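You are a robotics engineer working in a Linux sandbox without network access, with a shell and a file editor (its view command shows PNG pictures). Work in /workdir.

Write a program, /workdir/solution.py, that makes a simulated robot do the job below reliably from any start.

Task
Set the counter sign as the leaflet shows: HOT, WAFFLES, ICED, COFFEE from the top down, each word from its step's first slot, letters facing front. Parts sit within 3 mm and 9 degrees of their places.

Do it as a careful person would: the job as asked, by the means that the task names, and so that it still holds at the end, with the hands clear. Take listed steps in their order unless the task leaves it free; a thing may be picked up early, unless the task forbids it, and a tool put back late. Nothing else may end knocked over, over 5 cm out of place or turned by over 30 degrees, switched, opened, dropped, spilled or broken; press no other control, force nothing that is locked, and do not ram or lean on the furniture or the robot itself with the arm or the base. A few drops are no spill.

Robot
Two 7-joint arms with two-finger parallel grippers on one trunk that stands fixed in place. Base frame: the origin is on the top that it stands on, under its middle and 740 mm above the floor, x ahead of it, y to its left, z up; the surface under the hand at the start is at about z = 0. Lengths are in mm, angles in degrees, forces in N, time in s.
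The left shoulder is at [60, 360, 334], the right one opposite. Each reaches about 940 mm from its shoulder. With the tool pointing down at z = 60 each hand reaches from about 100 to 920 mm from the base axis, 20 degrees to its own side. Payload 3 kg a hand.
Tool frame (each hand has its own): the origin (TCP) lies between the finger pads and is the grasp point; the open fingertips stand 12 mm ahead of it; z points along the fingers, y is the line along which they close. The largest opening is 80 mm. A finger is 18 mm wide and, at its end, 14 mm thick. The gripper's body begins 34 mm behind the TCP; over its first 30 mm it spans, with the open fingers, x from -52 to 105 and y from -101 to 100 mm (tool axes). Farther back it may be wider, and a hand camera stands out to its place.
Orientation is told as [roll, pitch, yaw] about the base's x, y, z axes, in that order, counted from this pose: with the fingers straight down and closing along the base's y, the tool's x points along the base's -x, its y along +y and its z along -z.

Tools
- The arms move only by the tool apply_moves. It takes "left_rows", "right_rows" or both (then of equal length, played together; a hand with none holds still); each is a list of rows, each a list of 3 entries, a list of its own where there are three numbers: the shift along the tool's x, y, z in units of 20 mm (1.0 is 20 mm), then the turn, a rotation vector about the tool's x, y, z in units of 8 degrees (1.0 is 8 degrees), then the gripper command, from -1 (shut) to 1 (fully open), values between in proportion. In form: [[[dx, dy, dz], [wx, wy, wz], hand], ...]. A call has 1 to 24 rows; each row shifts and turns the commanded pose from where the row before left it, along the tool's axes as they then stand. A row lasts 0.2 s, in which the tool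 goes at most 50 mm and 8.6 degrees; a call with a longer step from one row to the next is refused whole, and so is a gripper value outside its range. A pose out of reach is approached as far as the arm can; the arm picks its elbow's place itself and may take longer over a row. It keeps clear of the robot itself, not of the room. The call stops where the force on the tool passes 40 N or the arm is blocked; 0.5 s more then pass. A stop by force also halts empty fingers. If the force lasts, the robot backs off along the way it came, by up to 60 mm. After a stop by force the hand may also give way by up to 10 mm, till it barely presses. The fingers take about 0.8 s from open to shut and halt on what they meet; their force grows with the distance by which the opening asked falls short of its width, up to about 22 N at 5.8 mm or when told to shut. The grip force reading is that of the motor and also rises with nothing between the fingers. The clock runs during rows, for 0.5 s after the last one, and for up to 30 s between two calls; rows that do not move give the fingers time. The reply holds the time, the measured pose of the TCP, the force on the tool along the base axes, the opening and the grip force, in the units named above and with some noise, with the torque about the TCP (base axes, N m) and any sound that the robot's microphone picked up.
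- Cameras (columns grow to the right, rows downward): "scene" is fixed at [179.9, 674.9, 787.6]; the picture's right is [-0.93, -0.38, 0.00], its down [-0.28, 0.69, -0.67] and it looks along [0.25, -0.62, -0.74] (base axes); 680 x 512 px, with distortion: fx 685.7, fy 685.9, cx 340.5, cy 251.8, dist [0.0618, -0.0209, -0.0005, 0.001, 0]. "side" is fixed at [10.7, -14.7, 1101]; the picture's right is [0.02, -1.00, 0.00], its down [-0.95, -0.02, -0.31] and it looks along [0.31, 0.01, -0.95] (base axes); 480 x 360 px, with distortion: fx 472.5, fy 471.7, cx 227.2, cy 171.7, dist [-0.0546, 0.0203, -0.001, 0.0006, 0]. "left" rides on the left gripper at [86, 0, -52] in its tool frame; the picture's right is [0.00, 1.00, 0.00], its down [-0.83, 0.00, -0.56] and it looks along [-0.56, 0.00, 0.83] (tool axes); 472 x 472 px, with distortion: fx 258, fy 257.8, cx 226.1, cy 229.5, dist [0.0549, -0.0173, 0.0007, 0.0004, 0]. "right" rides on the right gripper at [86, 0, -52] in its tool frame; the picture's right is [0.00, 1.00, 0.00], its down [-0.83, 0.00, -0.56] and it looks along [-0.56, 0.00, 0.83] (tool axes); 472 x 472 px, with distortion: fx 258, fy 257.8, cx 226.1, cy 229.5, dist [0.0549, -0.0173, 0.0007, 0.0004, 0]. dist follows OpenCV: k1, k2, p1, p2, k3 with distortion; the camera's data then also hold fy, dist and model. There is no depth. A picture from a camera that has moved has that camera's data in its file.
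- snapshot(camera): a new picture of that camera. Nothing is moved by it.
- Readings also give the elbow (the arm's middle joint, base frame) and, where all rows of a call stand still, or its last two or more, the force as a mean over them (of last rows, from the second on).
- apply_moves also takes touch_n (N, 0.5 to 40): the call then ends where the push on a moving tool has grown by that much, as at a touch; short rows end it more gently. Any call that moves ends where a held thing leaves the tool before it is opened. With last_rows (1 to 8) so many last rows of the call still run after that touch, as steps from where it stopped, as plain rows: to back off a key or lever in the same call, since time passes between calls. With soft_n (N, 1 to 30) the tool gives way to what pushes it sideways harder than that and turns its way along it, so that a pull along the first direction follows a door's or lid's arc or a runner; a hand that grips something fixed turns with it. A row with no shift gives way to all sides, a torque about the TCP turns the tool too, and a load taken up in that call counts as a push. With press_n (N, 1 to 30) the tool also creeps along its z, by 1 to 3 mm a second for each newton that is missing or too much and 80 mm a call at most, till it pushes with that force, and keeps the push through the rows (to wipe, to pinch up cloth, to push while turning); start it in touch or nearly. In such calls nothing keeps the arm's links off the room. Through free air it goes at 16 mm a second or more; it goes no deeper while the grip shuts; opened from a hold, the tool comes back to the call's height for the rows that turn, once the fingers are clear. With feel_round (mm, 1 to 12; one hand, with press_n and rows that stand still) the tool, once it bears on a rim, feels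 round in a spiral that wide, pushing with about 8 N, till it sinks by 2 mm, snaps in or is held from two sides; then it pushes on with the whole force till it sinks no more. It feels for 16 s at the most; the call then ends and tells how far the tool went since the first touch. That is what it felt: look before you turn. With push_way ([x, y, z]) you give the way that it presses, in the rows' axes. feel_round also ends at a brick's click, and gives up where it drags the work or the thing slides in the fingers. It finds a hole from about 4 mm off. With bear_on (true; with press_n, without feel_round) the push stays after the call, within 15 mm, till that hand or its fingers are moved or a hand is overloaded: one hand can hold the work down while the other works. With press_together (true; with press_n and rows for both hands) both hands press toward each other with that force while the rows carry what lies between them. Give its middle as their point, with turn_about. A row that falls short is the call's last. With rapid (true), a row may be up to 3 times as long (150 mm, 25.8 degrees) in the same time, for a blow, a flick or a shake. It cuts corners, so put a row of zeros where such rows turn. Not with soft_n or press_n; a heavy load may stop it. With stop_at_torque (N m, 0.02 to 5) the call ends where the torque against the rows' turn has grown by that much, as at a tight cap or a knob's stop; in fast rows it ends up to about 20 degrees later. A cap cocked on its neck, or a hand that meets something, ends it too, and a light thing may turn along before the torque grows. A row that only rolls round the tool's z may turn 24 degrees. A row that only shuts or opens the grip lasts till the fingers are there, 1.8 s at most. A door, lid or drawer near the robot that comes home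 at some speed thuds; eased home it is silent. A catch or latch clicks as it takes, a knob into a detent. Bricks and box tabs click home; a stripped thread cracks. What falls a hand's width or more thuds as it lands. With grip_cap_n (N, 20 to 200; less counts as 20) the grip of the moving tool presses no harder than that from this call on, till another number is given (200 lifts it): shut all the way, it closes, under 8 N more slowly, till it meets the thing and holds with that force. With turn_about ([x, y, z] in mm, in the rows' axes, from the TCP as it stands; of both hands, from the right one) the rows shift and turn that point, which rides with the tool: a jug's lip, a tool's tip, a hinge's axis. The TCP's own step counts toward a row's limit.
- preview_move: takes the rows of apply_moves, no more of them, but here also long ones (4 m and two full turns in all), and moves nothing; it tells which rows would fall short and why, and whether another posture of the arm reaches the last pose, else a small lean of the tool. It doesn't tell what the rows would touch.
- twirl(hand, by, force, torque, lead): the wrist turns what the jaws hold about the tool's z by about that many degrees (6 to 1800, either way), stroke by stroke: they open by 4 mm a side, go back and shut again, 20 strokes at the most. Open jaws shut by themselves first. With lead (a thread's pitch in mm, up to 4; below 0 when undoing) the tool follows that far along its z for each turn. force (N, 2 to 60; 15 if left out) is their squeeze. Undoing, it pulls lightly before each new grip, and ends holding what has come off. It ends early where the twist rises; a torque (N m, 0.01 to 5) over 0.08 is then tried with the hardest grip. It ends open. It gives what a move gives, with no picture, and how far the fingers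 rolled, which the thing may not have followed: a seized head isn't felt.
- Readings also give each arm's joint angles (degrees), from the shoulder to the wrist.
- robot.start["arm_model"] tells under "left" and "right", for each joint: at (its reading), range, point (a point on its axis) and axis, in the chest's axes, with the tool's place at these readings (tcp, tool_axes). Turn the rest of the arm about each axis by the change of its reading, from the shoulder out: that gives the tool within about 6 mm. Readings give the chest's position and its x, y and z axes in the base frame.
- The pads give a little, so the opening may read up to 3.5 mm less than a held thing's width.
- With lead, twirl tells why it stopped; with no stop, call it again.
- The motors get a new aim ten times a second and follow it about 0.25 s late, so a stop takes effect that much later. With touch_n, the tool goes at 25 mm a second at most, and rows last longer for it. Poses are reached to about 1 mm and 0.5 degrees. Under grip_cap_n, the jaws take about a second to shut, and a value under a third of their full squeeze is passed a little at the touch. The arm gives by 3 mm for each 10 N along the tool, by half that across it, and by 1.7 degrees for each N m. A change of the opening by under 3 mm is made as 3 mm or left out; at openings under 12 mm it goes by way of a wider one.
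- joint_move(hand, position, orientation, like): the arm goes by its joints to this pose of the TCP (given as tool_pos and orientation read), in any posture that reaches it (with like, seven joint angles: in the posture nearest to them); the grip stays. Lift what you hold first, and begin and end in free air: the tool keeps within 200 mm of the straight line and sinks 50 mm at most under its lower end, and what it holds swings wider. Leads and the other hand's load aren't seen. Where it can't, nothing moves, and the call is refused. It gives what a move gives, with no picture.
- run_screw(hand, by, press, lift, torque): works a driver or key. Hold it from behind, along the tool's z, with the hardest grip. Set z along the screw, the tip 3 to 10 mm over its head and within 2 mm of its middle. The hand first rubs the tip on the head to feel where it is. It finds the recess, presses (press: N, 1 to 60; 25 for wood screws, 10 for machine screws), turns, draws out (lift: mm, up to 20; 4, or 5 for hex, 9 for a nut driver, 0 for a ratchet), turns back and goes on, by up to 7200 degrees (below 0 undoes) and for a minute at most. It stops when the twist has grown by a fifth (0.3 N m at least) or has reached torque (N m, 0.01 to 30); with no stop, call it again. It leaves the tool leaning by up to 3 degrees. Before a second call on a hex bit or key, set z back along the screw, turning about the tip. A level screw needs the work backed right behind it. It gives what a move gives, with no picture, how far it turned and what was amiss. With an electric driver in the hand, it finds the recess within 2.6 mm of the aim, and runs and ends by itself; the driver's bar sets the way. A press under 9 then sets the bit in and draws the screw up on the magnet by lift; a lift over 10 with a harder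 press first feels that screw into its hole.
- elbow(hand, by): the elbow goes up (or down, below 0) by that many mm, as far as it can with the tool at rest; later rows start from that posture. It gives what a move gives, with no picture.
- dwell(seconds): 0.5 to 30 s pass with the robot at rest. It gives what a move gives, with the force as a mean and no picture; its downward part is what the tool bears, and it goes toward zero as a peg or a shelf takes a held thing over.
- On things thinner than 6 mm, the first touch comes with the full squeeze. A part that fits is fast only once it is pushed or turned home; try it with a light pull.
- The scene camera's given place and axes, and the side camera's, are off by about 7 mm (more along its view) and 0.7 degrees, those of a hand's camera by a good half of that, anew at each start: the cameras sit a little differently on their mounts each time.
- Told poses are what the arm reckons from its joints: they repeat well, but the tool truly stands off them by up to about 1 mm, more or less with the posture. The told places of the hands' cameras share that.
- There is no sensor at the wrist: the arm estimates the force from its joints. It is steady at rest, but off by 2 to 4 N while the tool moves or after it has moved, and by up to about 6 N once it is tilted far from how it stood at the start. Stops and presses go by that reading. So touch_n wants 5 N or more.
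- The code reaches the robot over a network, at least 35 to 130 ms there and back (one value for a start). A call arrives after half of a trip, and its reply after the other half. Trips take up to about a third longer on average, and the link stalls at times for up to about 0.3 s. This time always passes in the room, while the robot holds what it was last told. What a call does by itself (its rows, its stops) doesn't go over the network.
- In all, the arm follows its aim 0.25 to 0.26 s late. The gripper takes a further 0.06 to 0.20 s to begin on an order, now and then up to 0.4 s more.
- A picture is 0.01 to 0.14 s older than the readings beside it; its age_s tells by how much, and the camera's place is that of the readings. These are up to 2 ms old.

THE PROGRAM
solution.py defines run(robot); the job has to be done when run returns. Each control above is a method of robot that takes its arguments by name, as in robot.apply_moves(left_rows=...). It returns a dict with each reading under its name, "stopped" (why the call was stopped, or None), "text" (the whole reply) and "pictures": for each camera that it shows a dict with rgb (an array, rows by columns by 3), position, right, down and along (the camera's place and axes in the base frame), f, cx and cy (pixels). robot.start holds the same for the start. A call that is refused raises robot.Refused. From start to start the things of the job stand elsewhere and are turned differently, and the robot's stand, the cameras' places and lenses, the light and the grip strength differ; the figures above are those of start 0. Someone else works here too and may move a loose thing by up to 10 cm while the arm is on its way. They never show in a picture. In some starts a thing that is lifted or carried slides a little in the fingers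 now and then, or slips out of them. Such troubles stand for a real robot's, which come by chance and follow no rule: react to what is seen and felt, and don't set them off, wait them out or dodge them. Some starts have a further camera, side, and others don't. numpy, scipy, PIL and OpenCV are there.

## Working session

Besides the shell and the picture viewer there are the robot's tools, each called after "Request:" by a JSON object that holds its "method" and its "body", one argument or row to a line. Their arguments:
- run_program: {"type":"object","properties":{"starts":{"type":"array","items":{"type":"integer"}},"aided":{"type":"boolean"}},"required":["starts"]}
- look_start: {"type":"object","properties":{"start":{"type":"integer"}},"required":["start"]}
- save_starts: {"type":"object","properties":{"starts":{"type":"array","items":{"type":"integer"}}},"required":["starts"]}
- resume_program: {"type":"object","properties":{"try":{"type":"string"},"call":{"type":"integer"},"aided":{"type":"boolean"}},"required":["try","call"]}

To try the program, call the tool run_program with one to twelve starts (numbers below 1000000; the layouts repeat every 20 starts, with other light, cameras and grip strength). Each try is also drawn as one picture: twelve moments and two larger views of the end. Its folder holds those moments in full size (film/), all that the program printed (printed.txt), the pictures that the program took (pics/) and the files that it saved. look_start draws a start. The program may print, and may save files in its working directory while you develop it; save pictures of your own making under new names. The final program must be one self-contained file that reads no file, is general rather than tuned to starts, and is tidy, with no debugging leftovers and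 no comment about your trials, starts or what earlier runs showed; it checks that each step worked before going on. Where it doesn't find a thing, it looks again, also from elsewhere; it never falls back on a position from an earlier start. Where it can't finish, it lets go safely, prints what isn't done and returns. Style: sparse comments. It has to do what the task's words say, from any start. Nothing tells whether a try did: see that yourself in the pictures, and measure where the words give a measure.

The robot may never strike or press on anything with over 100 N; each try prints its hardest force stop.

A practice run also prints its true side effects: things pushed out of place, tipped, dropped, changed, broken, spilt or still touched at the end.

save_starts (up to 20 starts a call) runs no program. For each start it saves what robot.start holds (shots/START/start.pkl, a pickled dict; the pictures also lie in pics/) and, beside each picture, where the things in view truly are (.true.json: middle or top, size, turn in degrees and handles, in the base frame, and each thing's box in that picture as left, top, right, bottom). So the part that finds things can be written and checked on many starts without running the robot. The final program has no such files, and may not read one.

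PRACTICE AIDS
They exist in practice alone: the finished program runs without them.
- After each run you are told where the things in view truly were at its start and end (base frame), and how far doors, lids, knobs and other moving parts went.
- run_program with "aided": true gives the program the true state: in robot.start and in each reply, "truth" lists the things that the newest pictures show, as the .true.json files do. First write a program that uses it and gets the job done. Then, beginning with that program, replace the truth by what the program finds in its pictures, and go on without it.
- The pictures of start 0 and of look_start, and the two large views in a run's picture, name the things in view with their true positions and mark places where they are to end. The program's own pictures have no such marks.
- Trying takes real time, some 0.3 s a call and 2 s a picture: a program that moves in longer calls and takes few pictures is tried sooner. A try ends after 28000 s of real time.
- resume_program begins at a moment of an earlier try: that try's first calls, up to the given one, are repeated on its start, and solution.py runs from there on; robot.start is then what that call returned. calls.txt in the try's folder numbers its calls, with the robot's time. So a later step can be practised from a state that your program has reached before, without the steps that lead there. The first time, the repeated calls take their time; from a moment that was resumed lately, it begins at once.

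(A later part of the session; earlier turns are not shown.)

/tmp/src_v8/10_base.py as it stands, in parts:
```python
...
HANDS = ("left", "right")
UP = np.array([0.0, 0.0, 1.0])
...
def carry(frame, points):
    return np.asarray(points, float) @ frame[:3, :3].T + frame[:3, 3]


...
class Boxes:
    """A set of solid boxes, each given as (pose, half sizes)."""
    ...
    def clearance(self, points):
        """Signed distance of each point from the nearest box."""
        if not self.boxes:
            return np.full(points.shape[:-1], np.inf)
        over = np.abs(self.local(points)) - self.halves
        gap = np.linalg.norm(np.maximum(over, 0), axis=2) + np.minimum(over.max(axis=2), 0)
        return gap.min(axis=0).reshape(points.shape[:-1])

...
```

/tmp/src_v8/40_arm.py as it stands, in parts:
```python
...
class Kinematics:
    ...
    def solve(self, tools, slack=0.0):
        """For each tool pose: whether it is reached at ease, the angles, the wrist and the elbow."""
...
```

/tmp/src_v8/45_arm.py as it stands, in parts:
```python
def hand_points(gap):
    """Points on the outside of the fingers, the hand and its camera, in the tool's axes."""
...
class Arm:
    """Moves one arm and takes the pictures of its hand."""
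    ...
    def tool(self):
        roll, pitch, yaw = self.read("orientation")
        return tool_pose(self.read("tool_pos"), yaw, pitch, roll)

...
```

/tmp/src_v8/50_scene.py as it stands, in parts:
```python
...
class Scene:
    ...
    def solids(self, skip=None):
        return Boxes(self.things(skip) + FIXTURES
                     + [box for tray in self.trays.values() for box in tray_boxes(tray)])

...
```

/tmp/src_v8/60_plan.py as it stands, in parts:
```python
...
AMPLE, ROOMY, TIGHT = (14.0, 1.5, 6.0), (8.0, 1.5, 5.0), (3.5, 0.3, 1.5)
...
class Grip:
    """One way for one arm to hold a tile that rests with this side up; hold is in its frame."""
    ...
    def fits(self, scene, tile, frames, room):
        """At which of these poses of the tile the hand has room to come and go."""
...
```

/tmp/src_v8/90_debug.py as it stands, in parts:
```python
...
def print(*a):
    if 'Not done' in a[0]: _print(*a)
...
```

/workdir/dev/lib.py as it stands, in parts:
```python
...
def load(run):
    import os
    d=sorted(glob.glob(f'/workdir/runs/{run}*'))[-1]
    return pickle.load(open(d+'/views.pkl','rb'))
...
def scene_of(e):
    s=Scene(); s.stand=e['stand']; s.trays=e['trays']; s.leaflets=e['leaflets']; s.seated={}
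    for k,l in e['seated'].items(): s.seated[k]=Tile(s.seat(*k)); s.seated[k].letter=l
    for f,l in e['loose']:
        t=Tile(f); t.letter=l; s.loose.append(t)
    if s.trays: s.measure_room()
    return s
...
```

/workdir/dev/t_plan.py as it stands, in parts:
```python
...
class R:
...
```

Request:
{"method": "run_program", "body": {
  "starts": [9617]
}}

```text
start 9617: the program ran to its end; ended at 803 s after 494 calls; force stops 0; side effects: none; picture: runs/035_start9617/film.png
truly, at the start (base frame, mm): sign stand middle [330.0, -34.0, 64.0], turned -90.0 degrees; letter c tile middle [268.0, 177.0, 26.0], turned -90.0 degrees; letter o tile middle [268.0, -313.0, 26.0], turned -90.0 degrees; letter f tile middle [368.0, 327.0, 26.0], turned -90.0 degrees; letter f tile middle [268.0, 297.0, 26.0], turned -90.0 degrees; letter e tile middle [468.0, 237.0, 26.0], turned -90.0 degrees; letter e tile middle [368.0, -403.0, 26.0], turned -90.0 degrees; letter i tile middle [268.0, -373.0, 26.0], turned -90.0 degrees; letter c tile middle [368.0, -223.0, 26.0], turned -90.0 degrees; letter e tile middle [469.0, -334.0, 26.0], turned -90.0 degrees; letter d tile middle [468.0, 177.0, 26.0], turned -90.0 degrees; letter w tile middle [428.0, 288.0, 26.0], turned -153.0 degrees; letter a tile middle [268.0, -253.0, 26.0], turned -90.0 degrees; letter f tile middle [430.0, -251.0, 26.0], turned 100.0 degrees; letter f tile middle [468.0, -373.0, 26.0], turned -90.0 degrees; letter l tile middle [368.0, 147.0, 26.0], turned -90.0 degrees
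truly, at the end (base frame, mm): sign stand middle [333.0, -33.0, 64.0], turned -91.0 degrees; letter c tile middle [310.0, 29.0, 72.0], turned -90.0 degrees; letter o tile middle [402.0, 28.0, 140.0], turned -90.0 degrees; letter f tile middle [264.0, -1.0, 38.0], turned -90.0 degrees; letter f tile middle [264.0, -32.0, 38.0], turned -91.0 degrees; letter e tile middle [263.0, -95.0, 38.0], turned -91.0 degrees; letter e tile middle [263.0, -64.0, 38.0], turned -91.0 degrees; letter i tile middle [310.0, 60.0, 72.0], turned -90.0 degrees; letter c tile middle [264.0, 61.0, 38.0], turned -90.0 degrees; letter e tile middle [469.0, -334.0, 26.0], turned -90.0 degrees; letter d tile middle [310.0, -33.0, 72.0], turned -91.0 degrees; letter w tile middle [356.0, 59.0, 106.0], turned -90.0 degrees; letter a tile middle [356.0, 29.0, 106.0], turned -90.0 degrees; letter f tile middle [356.0, -3.0, 106.0], turned -91.0 degrees; letter f tile middle [468.0, -373.0, 26.0], turned -90.0 degrees; letter l tile middle [355.0, -65.0, 106.0], turned -91.0 degrees
Not done: WAFFLES lacks F, E.
 802.8 END seated 18 calls 493 real 403 cpu 98 sounds 0 troubles 0 feel 0
```

```bash
cd /workdir; ./lg 035_start9617 'TROUBLE|STOP|LOST|SEARCH|MOVE|named|tile|missing|tray|read|END' 200; cat src/38_room.py; cat dev/t_plan.py
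```

```text
  20.0 tray [368. 236.] 0.0 None
  37.2 tray [ 368. -314.] 0.0 (array([-0.87, -0.02,  0.5 ]), array([ 521.56, -264.08,    0.  ]))
  37.2   tile [428.16 288.41  26.  ] 27 20 1.00 -0.4
  37.2   tile [468.28 237.46  26.  ] 90 20 1.00 -0.5
  37.2   tile [368.08 327.18  26.  ] 90 20 1.00 -0.4
  37.2   tile [468.32 177.48  26.  ] 91 20 1.00 0.3
  37.2   tile [468.13 297.51  26.  ] 90 20 1.00 -0.0
  37.2   tile [313.41 252.04  26.  ] 26 20 1.00 -0.6
  37.2   tile [268.16 296.89  26.  ] 90 20 1.00 -0.3
  37.2   tile [268.7  176.98  26.  ] 90 20 1.00 -0.6
  37.2   tile [368.76 147.32  26.  ] 90 20 1.00 -1.0
  37.2   tile [268.45 236.91  26.  ] 90 20 1.00 -0.9
  37.2   tile [ 467.96 -372.64   26.  ] 91 20 1.00 1.2
  37.2   tile [ 469.17 -333.75   26.  ] 91 20 1.00 1.0
  37.2   tile [ 368.1  -222.92   26.  ] 91 20 1.00 0.0
  37.2   tile [ 268.29 -313.09   26.  ] 90 20 1.00 -0.3
  37.2   tile [ 268.12 -253.11   26.  ] 90 20 1.00 -0.1
  37.2   tile [ 368.39 -402.71   26.  ] 90 20 1.00 -0.5
  37.2   tile [ 268.4  -372.95   26.  ] 90 20 1.00 0.1
  37.2   tile [ 331.26 -320.86   26.  ] 126 20 1.00 -0.5
  37.2   tile [ 410.14 -348.64   26.  ] 41 20 1.00 0.1
  37.2   tile [ 430.02 -250.81   26.  ] 101 20 1.00 0.0
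  37.2 missing 0
  46.9 read [ 268.29 -313.09   26.  ] [ 272.8 -253.3  161.8] -19.94
  46.9   named A [ 268.12 -253.11   26.  ] -90 margin 40
  46.9   named I [ 268.4  -372.95   26.  ] -90 margin 33
  46.9   named O [ 410.14 -348.64   26.  ] -139 margin 24
  46.9   named C [ 368.1  -222.92   26.  ] -89 margin 16
  46.9   named O [ 268.29 -313.09   26.  ] -90 margin 14
  46.9   named E [ 469.17 -333.75   26.  ] -89 margin 11
  46.9   named E [ 368.39 -402.71   26.  ] -90 margin 7
  58.6 read [ 467.96 -372.64   26.  ] [ 442.5 -366.9  162. ] 0.86
  58.6   named F [ 467.96 -372.64   26.  ] -89 margin 30
  64.2 read [268.16 296.89  26.  ] [279.9 241.2 161.9] 19.97
  64.2   named C [268.7  176.98  26.  ] -90 margin 40
  64.2   named T [268.45 236.91  26.  ] -90 margin 40
  64.2   named D [468.32 177.48  26.  ] -89 margin 39
  64.2   named F [268.16 296.89  26.  ] -90 margin 26
  64.2   named F [368.08 327.18  26.  ] -90 margin 19
  64.2   named L [368.76 147.32  26.  ] -90 margin 15
  64.2   named E [468.28 237.46  26.  ] -90 margin 9
  76.0 read [468.13 297.51  26.  ] [363.9 260.  161.5] -84.67
  76.0   named W [428.16 288.41  26.  ] -153 margin 40
  76.0   named H [313.41 252.04  26.  ] -154 margin 40
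  76.0   named S [468.13 297.51  26.  ] -90 margin 35
  83.3 read [ 331.26 -320.86   26.  ] [ 322.7 -383.9  162. ] 6.13
  98.2 read [ 430.02 -250.81   26.  ] [ 481.  -297.8  161.8] -139.1
  98.2   named F [ 430.02 -250.81   26.  ] 101 margin 36
  98.2   named E [ 331.26 -320.86   26.  ] 126 margin 37
  98.2 MOVE C [ 368.1  -222.92   26.  ] -89 ('right', (0.0), (0.0), (1.0), 180, 0.0, 0.0) (0, 0)
 128.2 MOVE O [ 410.14 -348.64   26.  ] -139 ('right', (0.0), (0.0), (1.0), 180, 0.0, 0.0) (0, 1)
 159.8 MOVE F [368.08 327.18  26.  ] -90 ('left', (0.0), (0.0), (1.0), 0, 0.0, 0.0) (0, 2)
 198.2 MOVE F [268.16 296.89  26.  ] -90 ('right', (0.0), (0.0), (1.0), 180, 0.0, 0.0) (0, 3)
 241.1 MOVE E [ 368.39 -402.71   26.  ] -90 ('right', (0.0), (0.0), (1.0), 180, 0.0, 0.0) (0, 4)
 274.3 MOVE E [468.28 237.46  26.  ] -90 ('left', (0.0), (0.0), (1.0), 0, 0.0, 0.0) (0, 5)
 322.4 MOVE I [ 268.4  -372.95   26.  ] -90 ('left', (0.0), (0.0), (1.0), 270, 0, 0) [ 308. -364.   26.]
 353.8 MOVE I [ 307.75 -364.6    26.  ] -90 ('left', (0.0), (0.0), (1.0), 0, 0.0, 0.0) (1, 0)
 383.1 MOVE C [268.7  176.98  26.  ] -90 ('right', (0.0), (0.0), (1.0), 180, 0.0, 0.0) (1, 1)
 418.4 MOVE E [ 331.26 -320.86   26.  ] 126 ('left', (0.0), (0.0), (1.0), 0, 0.0, 0.0) (1, 2)
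 461.4 MOVE D [468.32 177.48  26.  ] -89 ('left', (0.0), (0.0), (1.0), 0, 0.0, 0.0) (1, 3)
 495.9 MOVE W [428.16 288.41  26.  ] -153 ('left', (0.0), (0.0), (1.0), 0, 0.0, 0.0) (2, 0)
 525.2 MOVE A [ 268.12 -253.11   26.  ] -90 ('left', (0.0), (0.0), (1.0), 0, 0.0, 0.0) (2, 1)
 551.0 MOVE F [ 430.02 -250.81   26.  ] 101 ('left', (0.0), (0.0), (1.0), 0, 0.0, 0.0) (2, 2)
 583.5 MOVE L [368.76 147.32  26.  ] -90 ('left', (0.0), (0.0), (1.0), 0, 0.0, 0.0) (2, 4)
 610.4 MOVE S [468.13 297.51  26.  ] -90 ('left', (0.0), (0.0), (1.0), 0, 0.0, 0.0) (2, 6)
 648.0 MOVE H [313.41 252.04  26.  ] -154 ('right', (0.0), (0.0), (1.0), 180, 0.0, 0.0) (3, 0)
 691.4 MOVE O [ 268.29 -313.09   26.  ] -90 ('left', (0.0), (0.0), (1.0), 0, 0.0, 0.0) (3, 1)
 738.4 MOVE T [268.45 236.91  26.  ] -90 ('right', (0.0), (0.0), (1.0), 180, 0.0, 0.0) (3, 2)
 802.8 END seated 18 calls 493 real 403 cpu 98


# ---------------------------------------------------------------- trays and leaflet

def find_tray(views, middle, half=300.0, step=3.0):
    """The pose of a grey-green tray near this place, or None."""
    total = count = 0
    for view in views:
        smooth = cv2.blur(view.rgb, (5, 5)) + 3
        hue, valid = view.plan(np.log(smooth[..., 0] / smooth[..., 1]), middle, half, 8.0, step)
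        total = total + valid * np.sign(np.percentile(hue[valid], 8) + 0.06 - hue)
        count = count + valid
    green = (total / np.maximum(count, 1)).T.astype(np.float32)
    size = len(green)
    inner = tuple(int(2 * side / step) // 2 * 2 + 1 for side in TRAY_HALF)
    best = (0.4, None)
    for yaw in np.arange(-90.0, 90.0, 1.5):
        turn = cv2.getRotationMatrix2D(((size - 1) / 2,) * 2, yaw, 1)
        turned = cv2.warpAffine(green, turn, (size, size))
        inside, with_ring = (cv2.boxFilter(turned, -1, tuple(np.add(inner, ring)), normalize=False,
                                           borderType=cv2.BORDER_CONSTANT) for ring in (0, 8))
        score = (2 * inside - with_ring) / np.prod(inner)
        if score.max() > best[0]:
            row, column = np.unravel_index(score.argmax(), score.shape)
            offset = (np.array([column, row]) - (size - 1) / 2) * step
            best = (score.max(), level_pose((*middle, 0), yaw) @ pose((*offset, 0)))
    return best[1]


def tray_boxes(tray):
    x, y = TRAY_HALF
    parts = [((0, 0, 0), (x, y, TRAY_FLOOR))]
    for side in (-1, 1):
        parts += [((side * (x - 2), 0, 0), (5, y, TRAY_RIM)), ((0, side * (y - 2), 0), (x, 5, TRAY_RIM))]
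    return [(tray @ pose(place), np.array(half, float)) for place, half in parts]


FIXTURES = [(pose((0, 0, -50)), np.array([2000.0, 2000.0, 50.0])),  # the table
            (pose((0, 0, 35)), np.array([55.0, 55.0, 35.0])),  # the robot's camera mast
            (pose((-30, 0, 55)), np.array([105.0, 35.0, 55.0])),
            (pose((-50, 0, 450), (0, -8, 0)), np.array([35.0, 35.0, 400.0]))]


def raised_points(first, second):
    """Points in space from two pictures taken side by side."""
    images = [np.clip(128 * view.grey / (cv2.blur(view.grey, (41, 41)) + 4), 0, 255).astype(np.uint8)
              for view in (first, second)]
    free = 255 - cv2.dilate(first.blind_mask(), np.ones((25, 25)))
    corners = cv2.goodFeaturesToTrack(cv2.blur(images[0], (3, 3)), 900, 0.03, 5, mask=free)
    if corners is None:
        return np.zeros((0, 3))
    rays = first.rays(corners)
    guess = second.project(first.eye + 330 * rays).astype(np.float32).reshape(-1, 1, 2)
    ends, found, _ = cv2.calcOpticalFlowPyrLK(*images, corners, guess, winSize=(15, 15), maxLevel=2,
                                              flags=cv2.OPTFLOW_USE_INITIAL_FLOW)
    others, base = second.rays(ends), second.eye - first.eye
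    across = np.cross(rays, others)
    depth = (np.cross(base, others) * across).sum(axis=1) / np.maximum((across ** 2).sum(axis=1), 1e-9)
    points = first.eye + depth[:, None] * rays
    good = ((found.ravel() > 0) & (np.linalg.norm(second.project(points) - ends[:, 0], axis=1) < 0.7)
            & first.frames(corners[:, 0], 10) & second.shows(points) & (depth > 130) & (depth < 700))
    return points[good & (points[:, 2] > 20)]


def find_leaflet(points):
    """The steep, printed sheet among these points as a box, or None."""
    if len(points) < 40:
        return None
    picks = points[np.random.default_rng(0).integers(len(points), size=(600, 3))]
    normals = unit(np.cross(picks[:, 1] - picks[:, 0], picks[:, 2] - picks[:, 0]))
    close = np.abs(normals @ points.T - (normals * picks[:, 0]).sum(axis=1)[:, None]) < 4
    close &= ((np.abs(normals[:, 2]) < 0.75) & (np.linalg.norm(normals, axis=1) > 0.5))[:, None]
    inside = close[close.sum(axis=1).argmax()]
    if inside.sum() < 40:
        return None
    for _ in range(3):
        middle = points[inside].mean(axis=0)
        normal = np.linalg.svd(points[inside] - middle, full_matrices=False)[2][2]
        inside = np.abs((points - middle) @ normal) < 4
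    normal *= np.sign(normal[2])
    across = unit(np.cross(UP, normal))
    slope = np.cross(normal, across)
    middle += across * np.percentile((points[inside] - middle) @ across, (2, 98)).mean()
    middle += slope * (LEAFLET_HALF[1] - 20 - middle[2] / slope[2])
    half = np.array(LEAFLET_HALF)
    return pose(middle - normal * (half[2] - 3), np.column_stack([across, slope, normal])), half
from lib import *
import json,sys
class R:
    def __init__(s,start): s.start=start
def world(n):
    start=pickle.load(open(f'/workdir/shots/{n}/start.pkl','rb')); T=[]
    for f in glob.glob(f'/workdir/shots/{n}/pics/*.true.json'):
        j=json.load(open(f)); merge(j['things'] if isinstance(j,dict) else j,T)
    s=Scene(); rd=dict(start); arms=[Arm(R(start),h,rd) for h in HANDS]
    for t in T:
        if 'stand' in t['name']: s.stand=level_pose((*t['centre'][:2],0),t['yaw'])
        elif 'tile' in t['name']:
            k=Tile(level_pose(t['centre'],t['yaw'])); k.letter=t['name'][7].upper(); s.loose.append(k)
    for side,h in zip((1,-1),HANDS):
        P=np.array([t.frame[:3,3] for t in s.loose if (t.frame[1,3]-s.stand[1,3])*side>0])
        s.trays[h]=level_pose((*(P.min(0)+P.max(0))[:2]/2,0),0)
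    s.measure_room()
    return s,arms
if __name__=='__main__':
  for n in range(20):
    s,arms=world(n); out=[]; t0=time.time()
    for t in s.loose:
        step,slot=[(i,w.index(t.letter)) for i,w in enumerate(WORDS) if t.letter in w][0]
        seat=s.seat(step,slot); p=choose_move(s,arms,t,seating_grips(s,arms,seat),seat)
        if p is None: out.append('NONE%s'%t.frame[:2,3].round())
        elif p[1] is not seat:
            g=p[0]; lean=np.degrees(np.arccos(-g.hold[2,2]))
            out.append('%s%s%d/%d'%(t.frame[:2,3].astype(int),g.arm.hand[0],g.width,round(lean)))
    print(n,len(s.loose),'%.1fs'%(time.time()-t0),' '.join(out))
```

```bash
cd /workdir; cat src/10_base.py; cat src/40_arm.py
```

```text
"""Sets the counter sign: stands the letter tiles in the slots of the stepped stand.

Lengths are in mm and angles in degrees. A pose is a 4 x 4 matrix in the base frame. The axes of
the stand and of a tile are x in reading direction, y to the back and z up.
"""
import contextlib
import copy
import itertools
from collections import Counter

import cv2
import numpy as np
from scipy import ndimage
from scipy.spatial.transform import Rotation

WORDS = ("COFFEE", "ICED", "WAFFLES", "HOT")  # the leaflet's order, from the lowest step up
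HANDS = ("left", "right")
UP = np.array([0.0, 0.0, 1.0])

TILE_HALF = np.array([13.0, 7.0, 22.0])
TILE_CHAMFER = 2.0  # round the foot
TRAY_HALF = (150.0, 134.0)
TRAY_FLOOR, TRAY_RIM = 4.0, 12.0
RAILS = (-100.0, 0.0, 100.0)
LEAFLET_HALF = (290.0, 185.0, 30.0)
STAND_HALF_LENGTH = 116.5
STEP_DEPTH = 46.0
STEP_TOPS = (26.0, 60.0, 94.0, 128.0)
SLOTS_PER_STEP = 7
SLOTS = tuple(itertools.product(range(len(STEP_TOPS)), range(SLOTS_PER_STEP)))
SLOT_PITCH = 31.0
SLOT_HALF = (13.6, 7.6)
SLOT_DEPTH = 10.0

FINGERTIP = 12.4  # ahead of the TCP
GRIP_DEPTH = 9.5  # of the fingertips under a tile's top; deeper, the hand would hit the steps
PAD_HALF, PAD_FRONT, PAD_BACK, PAD_THICKNESS = 8.75, 9.3, -5.7, 9.45
EDGE_NOISE = 0.3  # pixels


# ---------------------------------------------------------------- geometry

def unit(v):
    return v / np.maximum(np.linalg.norm(v, axis=-1, keepdims=True), 1e-9)


def spread(v):
    """The length of vectors as seen from above."""
    return np.hypot(v[..., 0], v[..., 1])


def pose(place=(0, 0, 0), turn=(0, 0, 0)):
    """The pose at a place, turned by a rotation vector or matrix."""
    result = np.eye(4)
    turn = np.asarray(turn, float)
    result[:3, :3] = turn if turn.ndim == 2 else cv2.Rodrigues(np.radians(turn))[0]
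    result[:3, 3] = place
    return result


def level_pose(place, yaw):
    return pose(place, (0, 0, yaw))


def levelled(frame):
    return level_pose((*frame[:2, 3], 0), yaw_of(frame))


def tool_pose(place, yaw=0.0, pitch=0.0, roll=0.0):
    turn = Rotation.from_euler("xyz", [roll, pitch, yaw], degrees=True).as_matrix()
    return pose(place, turn @ np.diag([-1.0, 1.0, -1.0]))


def inverse(frame):
    return pose(-frame[:3, :3].T @ frame[:3, 3], frame[:3, :3].T)


def shifted(frame, by):
    result = frame.copy()
    result[:3, 3] += by
    return result


def nudged(frame, step):
    """The pose shifted by step[:3] and turned about its own origin by step[3:], in base axes."""
    return pose(frame[:3, 3] + step[:3], pose(turn=step[3:6])[:3, :3] @ frame[:3, :3])


def carry(frame, points):
    return np.asarray(points, float) @ frame[:3, :3].T + frame[:3, 3]


def turn_between(a, b):
    return Rotation.from_matrix(b[:3, :3] @ a[:3, :3].T).as_rotvec(degrees=True)


def distance(a, b):
    return float(np.linalg.norm(a[:3, 3] - b[:3, 3]))


def yaw_of(frame):
    return float(np.degrees(np.arctan2(frame[1, 0], frame[0, 0])))


def wrap(angle):
    return (angle + 180.0) % 360.0 - 180.0


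def lattice(*axes):
    return np.stack(np.meshgrid(*axes, indexing="ij"), -1).reshape(-1, len(axes)).astype(float)


class Trouble(Exception):
    """A step did not go as planned."""


class Boxes:
    """A set of solid boxes, each given as (pose, half sizes)."""

    def __init__(self, boxes):
        self.boxes = list(boxes)
        self.turns = np.array([b[0][:3, :3] for b in self.boxes]).reshape(-1, 3, 3)
        self.places = np.array([b[0][:3, 3] for b in self.boxes]).reshape(-1, 3)
        self.halves = np.array([b[1] for b in self.boxes], float).reshape(-1, 1, 3)

    def local(self, points):
        return (points.reshape(1, -1, 3) - self.places[:, None]) @ self.turns

    def clearance(self, points):
        """Signed distance of each point from the nearest box."""
        if not self.boxes:
            return np.full(points.shape[:-1], np.inf)
        over = np.abs(self.local(points)) - self.halves
        gap = np.linalg.norm(np.maximum(over, 0), axis=2) + np.minimum(over.max(axis=2), 0)
        return gap.min(axis=0).reshape(points.shape[:-1])

    def near(self, points, margin):
        """The boxes that may come within the margin of these points."""
        flat = points.reshape(-1, 3)
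        low, high = flat.min(axis=0), flat.max(axis=0)
        extent = (np.abs(self.turns) * self.halves).sum(axis=2) + (high - low) / 2 + margin
        close = (np.abs(self.places - (low + high) / 2) < extent).all(axis=1)
        return Boxes(itertools.compress(self.boxes, close))

    def hide(self, points, eye, spare=1.0):
        """Which points have a box between them and the eye."""
        if not self.boxes:
            return np.zeros(points.shape[:-1], bool)
        start = self.local(eye)
        ray = self.local(points) - start
        ray[np.abs(ray) < 1e-9] = 1e-9
        a, b = (-self.halves - start) / ray, (self.halves - start) / ray
        enter, leave = np.minimum(a, b).max(axis=2), np.maximum(a, b).min(axis=2)
        end = 1 - spare / np.linalg.norm(ray, axis=2)
        hit = (enter < np.minimum(leave, end)) & (leave > 0)
        return hit.any(axis=0).reshape(points.shape[:-1])


def slot_middle(step, slot):
    return np.array([(slot - (SLOTS_PER_STEP - 1) / 2) * SLOT_PITCH,
                     (step - 1.5) * STEP_DEPTH, STEP_TOPS[step]])


def seat_pose(stand, step, slot):
    """The pose of a tile that sits in this slot."""
    return stand @ pose(slot_middle(step, slot) + UP * (TILE_HALF[2] - SLOT_DEPTH))


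def stand_boxes(stand, shrink=0.0):
    return [(stand @ pose((0, (step - 1.5) * STEP_DEPTH, top / 2)),
             np.array([STAND_HALF_LENGTH, STEP_DEPTH / 2, top / 2]) - shrink)
            for step, top in enumerate(STEP_TOPS)]



# ---------------------------------------------------------------- arms

def twists(chain):
    """The angle about each inner axis of a chain from the axis before it to the one after it."""
    before, axis, after = chain[..., :-2, :], chain[..., 1:-1, :], chain[..., 2:, :]
    return np.degrees(np.arctan2((np.cross(before, after) * axis).sum(-1), (before * after).sum(-1)))


class Kinematics:
    """One arm with its elbow upright over the line from shoulder to wrist, clear of any wall."""

    def __init__(self, start, hand):
        model, chest = start["arm_model"][hand], np.array(start["chest position"])
        self.points, self.axes = np.array(model["point"]) + chest, unit(np.array(model["axis"]))
        self.tool = pose(np.array(model["tcp"]) + chest, np.array(model["tool_axes"]).T)
        self.at, self.ranges = np.array(model["at"]), np.array(model["range"])
        self.shoulder, elbow, wrist = self.points[[1, 3, 4]]
        self.upper, self.fore = np.linalg.norm([elbow - self.shoulder, wrist - elbow], axis=1)
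        self.upper_bend = np.arccos(abs(unit(elbow - self.shoulder) @ self.axes[2]))
        self.fore_bend = np.arccos(abs(unit(wrist - elbow) @ self.axes[4]))
        x, y, z = carry(inverse(self.tool), wrist)
        self.length, self.offset = -z, np.hypot(x, y)
        chain = np.array([(0, 1, 0), *self.axes, self.tool[:3, 1]])
        self.zero = self.at - twists(chain)
        self.signs = np.sign((self._posture(self.tool[None])[0][0] * chain).sum(axis=1))[:, None]

    def forward(self, angles):
        frame = np.eye(4)
        for point, axis, angle in zip(self.points, self.axes, angles - self.at):
            frame = frame @ pose(point, axis * angle) @ pose(-point)
        return frame @ self.tool

    def solve(self, tools, slack=0.0):
        """For each tool pose: whether it is reached at ease, the angles, the wrist and the elbow."""
        chain, wrist, elbow, solved = self._posture(tools)
        low, high = self.ranges.T
        middle = (low + high) / 2
        angles = middle + wrap(self.zero + twists(chain * self.signs) - middle)
        line = wrist - self.shoulder
        flange = tools[:, :3, 3] - 200 * tools[:, :3, 2]
        degrees = [np.minimum(angles - low, high - angles).min(axis=1) - 1.5, 85 - np.abs(angles[:, 4])]
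        lengths = [700 - np.linalg.norm(line, axis=1), spread(line) - 170,
                   spread(np.linspace(elbow, wrist, 5)).min(axis=0) - 125,  # from the camera mast
                   spread(flange - self.shoulder * (1, -1, 1)) - 203,  # from the other arm
                   abs(self.shoulder[1]) + 50 - np.abs(elbow[:, 1])]
        easy = solved & (np.min(degrees, axis=0) > -slack / 5) & (np.min(lengths, axis=0) > -slack)
        return easy, angles, wrist, elbow

    def _posture(self, tools):
        """Searches the turn of the last joint at which the wrist's hinge is square to the forearm."""
        step, rows = np.radians(6.0), np.arange(len(tools))
        rolls = step * np.arange(-30, 31)[None]
        (_, normal, _, _, forearm, hinge, _), _, _ = self._links(tools[:, None], rolls)
        skew, twist = (forearm * hinge).sum(-1), -(hinge * normal).sum(-1)
        cost = np.where(skew[:, :-1] * skew[:, 1:] <= 0, twist[:, :-1], np.inf)
        best = cost.argmin(axis=1)
        a, b = skew[rows, best], skew[rows, best + 1]
        roll = rolls[0, best] + step * np.clip(a / np.where(a == b, 1, a - b), 0, 1)
        axes, wrist, elbow = self._links(tools, roll)
        chain = np.stack(np.broadcast_arrays(np.array([0, 1, 0]), *axes, tools[:, :3, 1]), axis=1)
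        return chain, wrist, elbow, np.isfinite(cost[rows, best])

    def _links(self, tools, roll):
        x, y, z, tcp = (tools[..., :3, i] for i in range(4))
        out = -np.cos(roll)[..., None] * x + np.sin(roll)[..., None] * y
        wrist = tcp - self.length * z - self.offset * out
        span = np.linalg.norm(wrist - self.shoulder, axis=-1, keepdims=True)
        along = (wrist - self.shoulder) / span
        normal = unit(np.cross(UP, along))
        rise = np.cross(along, normal)
        lift, dip = (np.arccos(np.clip((span ** 2 + a ** 2 - b ** 2) / (2 * span * a), -1, 1))
                     for a, b in ((self.upper, self.fore), (self.fore, self.upper)))
        to_elbow, upper_arm, forearm = (np.cos(angle) * along + np.sin(angle) * rise for angle in
                                        (lift, lift + self.upper_bend, -dip - self.fore_bend))
        axes = UP, normal, upper_arm, normal, forearm, np.cross(out, z), z
        return axes, wrist, self.shoulder + self.upper * to_elbow
```

```bash
cd /workdir; cat src/45_arm.py; grep -h ' tray ' runs/0{27,29,30,35}_*/out.txt | grep -v None | sed 's/array//g' | cut -c8-140; grep -l ' tray .*array' runs/0{27,29,30,35}_*/out.txt | tr '\n' ' '
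```

```text
def hand_points(gap):
    """Points on the outside of the fingers, the hand and its camera, in the tool's axes."""
    fingers = [lattice(np.linspace(-half, half, 4),
                       side * (gap / 2 + np.array([1, thickness / 2, thickness])), [z])
               for side in (-1, 1)
               for z, thickness, half in ((FINGERTIP, 13.5, 8), (2.4, 13.5, 9),
                                          (-7.6, 16.2, 10), (-22, 26, 10.5))]
    along = np.linspace(-101, 101, 16)
    body = [lattice((-17, -6, 6, 17), along, [-34.5]), lattice((-24, 24), along, (-48, -100)),
            lattice((-17, 17), (-101, 101), (-74, -150)),
            lattice((-52, -38), (-15, 0, 15), (-46, -65, -83))]
    camera = [lattice([x], (-20, -7, 7, 20), [z])
              for x, z in ((76, -61), (85, -54), (94, -47), (104, -58), (114, -70), (55, -80))]
    angles, z = lattice(np.radians(np.arange(0, 360, 45)), (-110, -160, -210)).T
    wrist = [np.c_[50 * np.cos(angles), 50 * np.sin(angles), z]]
    return np.concatenate(fingers + body + camera + wrist)


def with_tile(hold, width):
    """The points of a hand that holds a tile."""
    corners = lattice((-1, 0, 1), (-1, 1), (-1, 0, 1)) * TILE_HALF
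    return np.concatenate([hand_points(width), carry(inverse(hold), corners)])


def sweep(start, goal, step=35.0):
    """Poses a row apart on the straight way from start to goal."""
    change = np.r_[(goal - start)[:3, 3], turn_between(start, goal)]
    rows = max(np.linalg.norm(change[:3]) / step, np.linalg.norm(change[3:]) / 7.5, 1)
    return np.array([nudged(start, part * change)
                     for part in np.linspace(0, 1, int(np.ceil(rows)) + 1)[1:]])


def heading(tool):
    return float(np.degrees(np.arctan2(-tool[0, 1], tool[1, 1])))


class Arm:
    """Moves one arm and takes the pictures of its hand."""

    def __init__(self, robot, hand, readings):
        self.robot, self.hand, self.readings = robot, hand, readings
        self.kinematics = Kinematics(robot.start, hand)
        self.side = 1 if hand == "left" else -1
        self.gate = tool_pose((450, 0, 270), -45 * self.side)  # in free air before the robot
        self.lens = robot.start["pictures"][hand]
        self.told_mount = self.mount = inverse(self.tool) @ told_frame(self.lens)
        self.aim, self.opening = self.tool, 80.0  # as last commanded
        self.busy = True  # not out of the other arm's way
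        self.held = self.grip = None  # the tile in the fingers, and the grip as it was planned
        self.hold = None  # the tool's pose on that tile, as last seen
        self.hold_known = True

    def read(self, name):
        return self.readings[f"{self.hand}_{name}"]

    @property
    def tool(self):
        roll, pitch, yaw = self.read("orientation")
        return tool_pose(self.read("tool_pos"), yaw, pitch, roll)

    @property
    def gap(self):
        return self.read("finger_gap")

    def points(self, opening=0.0):
        if self.held:
            return with_tile(self.hold, self.grip.width)
        return hand_points(max(self.gap, opening))

    def placing(self, target):
        """The tool pose that brings the lower end of the held tile to where it is in the target."""
        tool, foot = target @ self.grip.hold, -target[2, :3] * TILE_HALF
        return shifted(tool, carry(target, foot) - carry(tool @ inverse(self.hold), foot))

    def look(self):
        picture = self.robot.snapshot(camera=self.hand)["pictures"][self.hand]
        turn = told_frame(picture)[:3, :3] @ self.told_mount[:3, :3].T
        view = View(picture, pose(self.read("tool_pos"), turn), self.gap, self.mount)
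        dbg_view(self, view, picture)  #DBG
        return view

    def command(self, name, **arguments):
        try:
            reply = getattr(self.robot, name)(**arguments)
        except self.robot.Refused as refusal:
            raise Trouble(f"a move of the {self.hand} arm was refused: {refusal}") from None
        self.readings.update(reply)
        return reply["stopped"]

    def rows(self, poses):
        steps = [inverse(a) @ b for a, b in zip([self.aim, *poses], poses)]
        return [[(step[:3, 3] / 20).tolist(), (turn_between(np.eye(4), step) / 8).tolist(),
                 self.opening / 40 - 1] for step in steps]

    def play(self, poses, **options):
        """Goes through these poses and returns why it was stopped, if it was."""
        for first in range(0, len(poses), 24):
            part = poses[first:first + 24]
            stopped = self.command("apply_moves", **{f"{self.hand}_rows": self.rows(part)}, **options)
            dbg_move(self, part[-1], stopped, 'rows')  #DBG
            if stopped or "press_n" in options or distance(self.tool, part[-1]) > 5:
                self.aim = self.tool
                return stopped or "it did not arrive"
            # The robot keeps its own aim; single readings scatter round it.
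            miss = np.r_[(self.tool - part[-1])[:3, 3], turn_between(part[-1], self.tool)]
            self.aim = nudged(part[-1], miss * 0.25)
        return None

    def follow(self, poses, **options):
        stopped = self.play(poses, **options)
        if stopped:
            raise Trouble(f"the {self.hand} arm was stopped: {stopped}")

    def move(self, goal, step=35.0, **options):
        self.follow(sweep(self.aim, goal, step), **options)

    def rise(self, by):
        self.move(shifted(self.aim, UP * by), step=15)

    def swing(self, way, angles):
        """Goes along these poses by the joints, so that the elbow stays up, and ends at these angles."""
        goal = way[-1]
        turn = Rotation.from_matrix(goal[:3, :3] @ tool_pose((0, 0, 0))[:3, :3])
        try:
            stopped = self.command("joint_move", hand=self.hand, position=goal[:3, 3].tolist(),
                                   orientation=turn.as_euler("xyz", degrees=True).tolist(),
                                   like=angles.tolist())
        except Trouble:  # rows may go closer to the robot itself
            dbg('  ROWS instead')  #DBG
            self.follow(np.concatenate([sweep(a, b) for a, b in zip([self.aim, *way], way)]))
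            return
        dbg_move(self, goal, stopped, 'joint')  #DBG
        if stopped or distance(self.tool, goal) > 5:
            self.aim = self.tool
            raise Trouble(f"the {self.hand} arm was stopped: {stopped or 'it did not arrive'}")
        self.aim = goal

    def set_opening(self, opening):
        self.opening = float(np.clip(opening, 0, 80))
        self.follow([self.aim])
tray [ 368. -314.] 0.0 (([-0.87, -0.01,  0.5 ]), ([ 538.34, -317.42,    0.  ]))
tray [ 351.51 -232.94] 1.5 (([-0.86, -0.03,  0.5 ]), ([ 534.55, -300.11,    0.  ]))
tray [ 368. -314.] 0.0 (([-0.87, -0.01,  0.5 ]), ([ 521.94, -291.38,   -0.  ]))
tray [ 346.22 -319.91] -1.5 (([-0.87,  0.02,  0.5 ]), ([ 520.59, -284.23,    0.  ]))
tray [ 363.11 -217.63] 1.5 (([-0.86,  0.02,  0.51]), ([ 537.01, -266.04,    0.  ]))
tray [ 368. -365.] 0.0 (([-0.87,  0.02,  0.5 ]), ([ 526.75, -300.69,   -0.  ]))
tray [ 365. -317.] 0.0 (([-0.86, -0.  ,  0.5 ]), ([ 518.29, -285.34,    0.  ]))
tray [ 311.64 -315.01] 1.5 (([-0.86, -0.  ,  0.51]), ([ 485.29, -357.4 ,   -0.  ]))
tray [ 357.39 -272.53] -4.5 (([-0.87,  0.01,  0.48]), ([ 528.9 , -276.29,    0.  ]))
tray [ 354.74 -338.14] -1.5 (([-0.87, -0.03,  0.5 ]), ([ 524.69, -295.91,    0.  ]))
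tray [ 368. -314.] 0.0 (([-0.86,  0.01,  0.5 ]), ([ 521.52, -285.61,    0.  ]))
tray [ 371. -314.] 0.0 (([-0.87,  0.02,  0.49]), ([ 525.58, -278.9 ,    0.  ]))
tray [ 347. -215.] 0.0 (([-0.87, -0.01,  0.5 ]), ([ 519.97, -275.26,    0.  ]))
tray [ 333.29 -322.17] -3.0 (([-0.87,  0.  ,  0.5 ]), ([ 518.76, -272.41,    0.  ]))
tray [ 317. -314.] 0.0 (([-0.86,  0.02,  0.5 ]), ([ 476.69, -317.69,    0.  ]))
tray [ 353.63 -313.91] 1.5 (([-0.87,  0.  ,  0.5 ]), ([ 529.48, -284.22,    0.  ]))
tray [ 317. -314.] 0.0 (([-0.86, -0.01,  0.5 ]), ([ 472.52, -284.07,    0.  ]))
tray [ 368. -314.] 0.0 (([-0.87, -0.03,  0.5 ]), ([ 525.84, -293.38,    0.  ]))
tray [ 368. -314.] 0.0 (([-0.87, -0.01,  0.5 ]), ([ 521.02, -306.92,    0.  ]))
tray [ 368. -212.] 0.0 (([-0.87, -0.02,  0.5 ]), ([ 529.23, -245.21,    0.  ]))
tray [ 368. -311.] 0.0 (([-0.87, -0.01,  0.5 ]), ([ 537.04, -288.79,    0.  ]))
tray [ 351.51 -232.94] 1.5 (([-0.87, -0.01,  0.5 ]), ([ 533.03, -276.52,   -0.  ]))
tray [ 371. -314.] 0.0 (([-0.86,  0.01,  0.5 ]), ([ 520.21, -293.08,    0.  ]))
tray [ 349.21 -319.99] -1.5 (([-0.87,  0.02,  0.5 ]), ([ 518.49, -281.27,    0.  ]))
tray [ 363.11 -217.63] 1.5 (([-0.86,  0.02,  0.5 ]), ([ 530.67, -275.75,    0.  ]))
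tray [ 368. -365.] 0.0 (([-0.87,  0.02,  0.5 ]), ([ 529.68, -298.89,    0.  ]))
tray [ 365. -317.] 0.0 (([-0.87,  0.02,  0.5 ]), ([ 517.05, -278.68,    0.  ]))
tray [ 311.72 -318.01] 1.5 (([-0.86, -0.  ,  0.5 ]), ([ 484.82, -355.98,    0.  ]))
tray [ 357.39 -272.53] -4.5 (([-0.87,  0.  ,  0.5 ]), ([ 528.26, -281.71,    0.  ]))
tray [ 354.74 -338.14] -1.5 (([-0.86, -0.03,  0.51]), ([ 522.57, -286.76,    0.  ]))
tray [ 311.64 -315.01] 1.5 (([-0.87, -0.  ,  0.5 ]), ([ 485.62, -349.74,    0.  ]))
tray [ 317. -314.] 0.0 (([-0.86,  0.02,  0.51]), ([ 477.  , -286.57,    0.  ]))
tray [ 368. -314.] 0.0 (([-0.87, -0.02,  0.5 ]), ([ 521.56, -264.08,    0.  ]))
runs/027_start100/out.txt runs/027_start101/out.txt runs/027_start102/out.txt runs/027_start103/out.txt runs/027_start104/out.txt runs/027_start105/out.txt runs/027_start106/out.txt runs/027_start107/out.txt runs/027_start108/out.txt runs/027_start109/out.txt runs/029_start110/out.txt runs/029_start111/out.txt runs/029_start112/out.txt runs/029_start113/out.txt runs/029_start114/out.txt runs/029_start115/out.txt runs/029_start116/out.txt runs/029_start117/out.txt runs/029_start118/out.txt runs/029_start119/out.txt runs/030_start120/out.txt runs/030_start121/out.txt runs/030_start122/out.txt runs/030_start123/out.txt runs/030_start124/out.txt runs/030_start125/out.txt runs/030_start126/out.txt runs/030_start127/out.txt runs/030_start128/out.txt runs/030_start129/out.txt runs/030_start47/out.txt runs/030_start54/out.txt runs/035_start9617/out.txt 
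```

```bash
cd /workdir/dev; cat > t_stuck.py <<'E'
from t_plan import *
for run in ('035_start9617','029_start117'):
    L=load(run); e=L[-1] if '035' in run else L[14]
    s=scene_of(e)
    start=pickle.load(open('/workdir/shots/17/start.pkl','rb')); arms=[Arm(R(start),h,dict(start)) for h in HANDS]
    lf=Boxes(s.leaflets)
    print(run, s.leaflets[0][0][:3,2], [carry(s.leaflets[0][0],(x,-165,27)) for x in (-100,0,100)])
    for t in s.loose:
        if t.frame[0,3]>460 and t.frame[1,3]<-300:
            print(t.letter,t.frame[:3,3])
            for yaw in (0,180,90,270):
              for a in arms:
                g=Grip(a,UP,yaw); tool=t.frame@g.hold; P=hand_points(g.width+3.5); c=carry(tool,P)
                d=s.solids(t).clearance(c); 
                print('  ',a.hand,yaw,g.width,'leaf %.1f'%lf.clearance(c).min(),'all %.1f'%d.min(),P[d.argmin()],'ik',a.kinematics.solve(tool[None])[0][0], g.fits(s,t,t.frame,TIGHT))
E
python3 t_stuck.py; cd ..; ./lg 029_start117 'MOVE|STOP' 200
```

```text
035_start9617 [-0.87 -0.02  0.5 ] [array([ 519.23, -164.11,    0.  ]), array([ 521.56, -264.08,    0.  ]), array([ 523.9 , -364.05,    0.  ])]
F [ 467.96 -372.64   26.  ]
   left 0 14.0 leaf 0.7 all 0.7 [ 17.  101.  -34.5] ik False [False]
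   right 0 14.0 leaf 0.7 all 0.7 [ 17.  101.  -34.5] ik True [False]
   left 180 14.0 leaf 0.7 all 0.7 [ -17.  -101.   -34.5] ik False [False]
   right 180 14.0 leaf 0.7 all 0.7 [ -17.  -101.   -34.5] ik True [False]
   left 90 26.0 leaf 48.9 all -2.4 [ 2.67 28.25 12.4 ] ik False [False]
   right 90 26.0 leaf 48.9 all -2.4 [ 2.67 28.25 12.4 ] ik True [False]
   left 270 26.0 leaf 7.2 all -2.4 [ -2.67 -28.25  12.4 ] ik False [False]
   right 270 26.0 leaf 7.2 all -2.4 [ -2.67 -28.25  12.4 ] ik True [False]
E [ 469.17 -333.75   26.  ]
   left 0 14.0 leaf -1.1 all -1.1 [ 17.  101.  -34.5] ik False [False]
   right 0 14.0 leaf -1.1 all -1.1 [ 17.  101.  -34.5] ik True [False]
   left 180 14.0 leaf -1.1 all -1.1 [ -17.  -101.   -34.5] ik False [False]
   right 180 14.0 leaf -1.1 all -1.1 [ -17.  -101.   -34.5] ik True [False]
   left 90 26.0 leaf 47.1 all -2.4 [  2.67 -28.25  12.4 ] ik False [False]
   right 90 26.0 leaf 47.1 all -2.4 [  2.67 -28.25  12.4 ] ik True [False]
   left 270 26.0 leaf 5.4 all -2.4 [-2.67 28.25 12.4 ] ik False [False]
   right 270 26.0 leaf 5.4 all -2.4 [-2.67 28.25 12.4 ] ik True [False]
029_start117 [-0.87 -0.03  0.5 ] [array([ 522.05, -193.46,    0.  ]), array([ 525.84, -293.38,    0.  ]), array([ 529.63, -393.31,    0.  ])]
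F [ 467.22 -372.5    26.  ]
   left 0 14.0 leaf 5.1 all 5.1 [ 17.  101.  -34.5] ik False [False]
   right 0 14.0 leaf 5.1 all 5.1 [ 17.  101.  -34.5] ik True [ True]
   left 180 14.0 leaf 5.1 all 5.1 [ -17.  -101.   -34.5] ik False [False]
   right 180 14.0 leaf 5.1 all 5.1 [ -17.  -101.   -34.5] ik True [ True]
   left 90 26.0 leaf 53.3 all -2.5 [-2.67 28.25 12.4 ] ik False [False]
   right 90 26.0 leaf 53.3 all -2.5 [-2.67 28.25 12.4 ] ik True [False]
   left 270 26.0 leaf 11.4 all -2.5 [  2.67 -28.25  12.4 ] ik False [False]
   right 270 26.0 leaf 11.4 all -2.5 [  2.67 -28.25  12.4 ] ik True [False]
E [ 468.39 -333.73   26.  ]
   left 0 14.0 leaf 2.8 all 2.8 [ 17.  101.  -34.5] ik False [False]
   right 0 14.0 leaf 2.8 all 2.8 [ 17.  101.  -34.5] ik True [ True]
   left 180 14.0 leaf 2.8 all 2.8 [ -17.  -101.   -34.5] ik False [False]
   right 180 14.0 leaf 2.8 all 2.8 [ -17.  -101.   -34.5] ik True [ True]
   left 90 26.0 leaf 51.0 all -2.5 [ -2.67 -28.25  12.4 ] ik False [False]
   right 90 26.0 leaf 51.0 all -2.5 [ -2.67 -28.25  12.4 ] ik True [False]
   left 270 26.0 leaf 9.1 all -2.5 [ 2.67 28.25 12.4 ] ik False [False]
   right 270 26.0 leaf 9.1 all -2.5 [ 2.67 28.25 12.4 ] ik True [False]
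  89.7 MOVE C [ 367.54 -222.71   26.  ] -90 ('right', (0.0), (0.0), (1.0), 180, 0.0, 0.0) (0, 0)
 120.5 MOVE O [ 409.47 -348.5    26.  ] -139 ('right', (0.0), (0.0), (1.0), 180, 0.0, 0.0) (0, 1)
 148.5 MOVE F [367.55 327.27  26.  ] -90 ('left', (0.0), (0.0), (1.0), 0, 0.0, 0.0) (0, 2)
 182.4 MOVE F [ 467.22 -372.5    26.  ] -89 ('right', (0.0), (0.0), (1.0), 180, 0.0, 0.0) (0, 3)
 216.5 MOVE E [ 367.74 -402.56   26.  ] -90 ('right', (0.0), (0.0), (1.0), 180, 0.0, 0.0) (0, 4)
 246.8 MOVE E [467.5  237.41  26.  ] -89 ('left', (0.0), (0.0), (1.0), 0, 0.0, 0.0) (0, 5)
 289.1 MOVE I [ 267.72 -372.82   26.  ] -90 ('left', (0.0), (0.0), (1.0), 270, 0, 0) [ 308. -364.   26.]
 318.8 MOVE I [ 307.33 -364.27   26.  ] -90 ('left', (0.0), (0.0), (1.0), 0, 0.0, 0.0) (1, 0)
 346.7 MOVE C [267.88 177.12  26.  ] -90 ('right', (0.0), (0.0), (1.0), 180, 0.0, 0.0) (1, 1)
 380.6 MOVE E [ 330.67 -320.74   26.  ] 126 ('left', (0.0), (0.0), (1.0), 0, 0.0, 0.0) (1, 2)
 420.4 MOVE D [467.51 177.33  26.  ] -89 ('left', (0.0), (0.0), (1.0), 0, 0.0, 0.0) (1, 3)
 450.4 MOVE W [427.58 288.37  26.  ] -153 ('left', (0.0), (0.0), (1.0), 0, 0.0, 0.0) (2, 0)
 478.2 MOVE A [ 267.55 -252.81   26.  ] -90 ('left', (0.0), (0.0), (1.0), 0, 0.0, 0.0) (2, 1)
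 501.9 MOVE F [267.57 297.06  26.  ] -90 ('right', (0.0), (0.0), (1.0), 180, 0.0, 0.0) (2, 2)
 535.1 MOVE F [ 429.36 -250.7    26.  ] 101 ('left', (0.0), (0.0), (1.0), 0, 0.0, 0.0) (2, 3)
 573.3 MOVE L [367.87 147.39  26.  ] -90 ('left', (0.0), (0.0), (1.0), 0, 0.0, 0.0) (2, 4)
 594.3 MOVE E [ 468.39 -333.73   26.  ] -89 ('right', (0.0), (0.0), (1.0), 90, 0, 0) [ 430. -338.   26.]
 624.9 MOVE E [ 430.42 -337.5    26.  ] -90 ('right', (0.0), (0.0), (1.0), 180, 0.0, 0.0) (2, 5)
 649.7 MOVE S [467.55 297.45  26.  ] -90 ('left', (0.0), (0.0), (1.0), 0, 0.0, 0.0) (2, 6)
 684.0 MOVE H [312.68 252.16  26.  ] -154 ('right', (0.0), (0.0), (1.0), 180, 0.0, 0.0) (3, 0)
 715.6 MOVE O [ 267.71 -312.79   26.  ] -90 ('left', (0.0), (0.0), (1.0), 0, 0.0, 0.0) (3, 1)
 748.2 MOVE T [267.71 237.    26.  ] -90 ('right', (0.0), (0.0), (1.0), 180, 0.0, 0.0) (3, 2)
```

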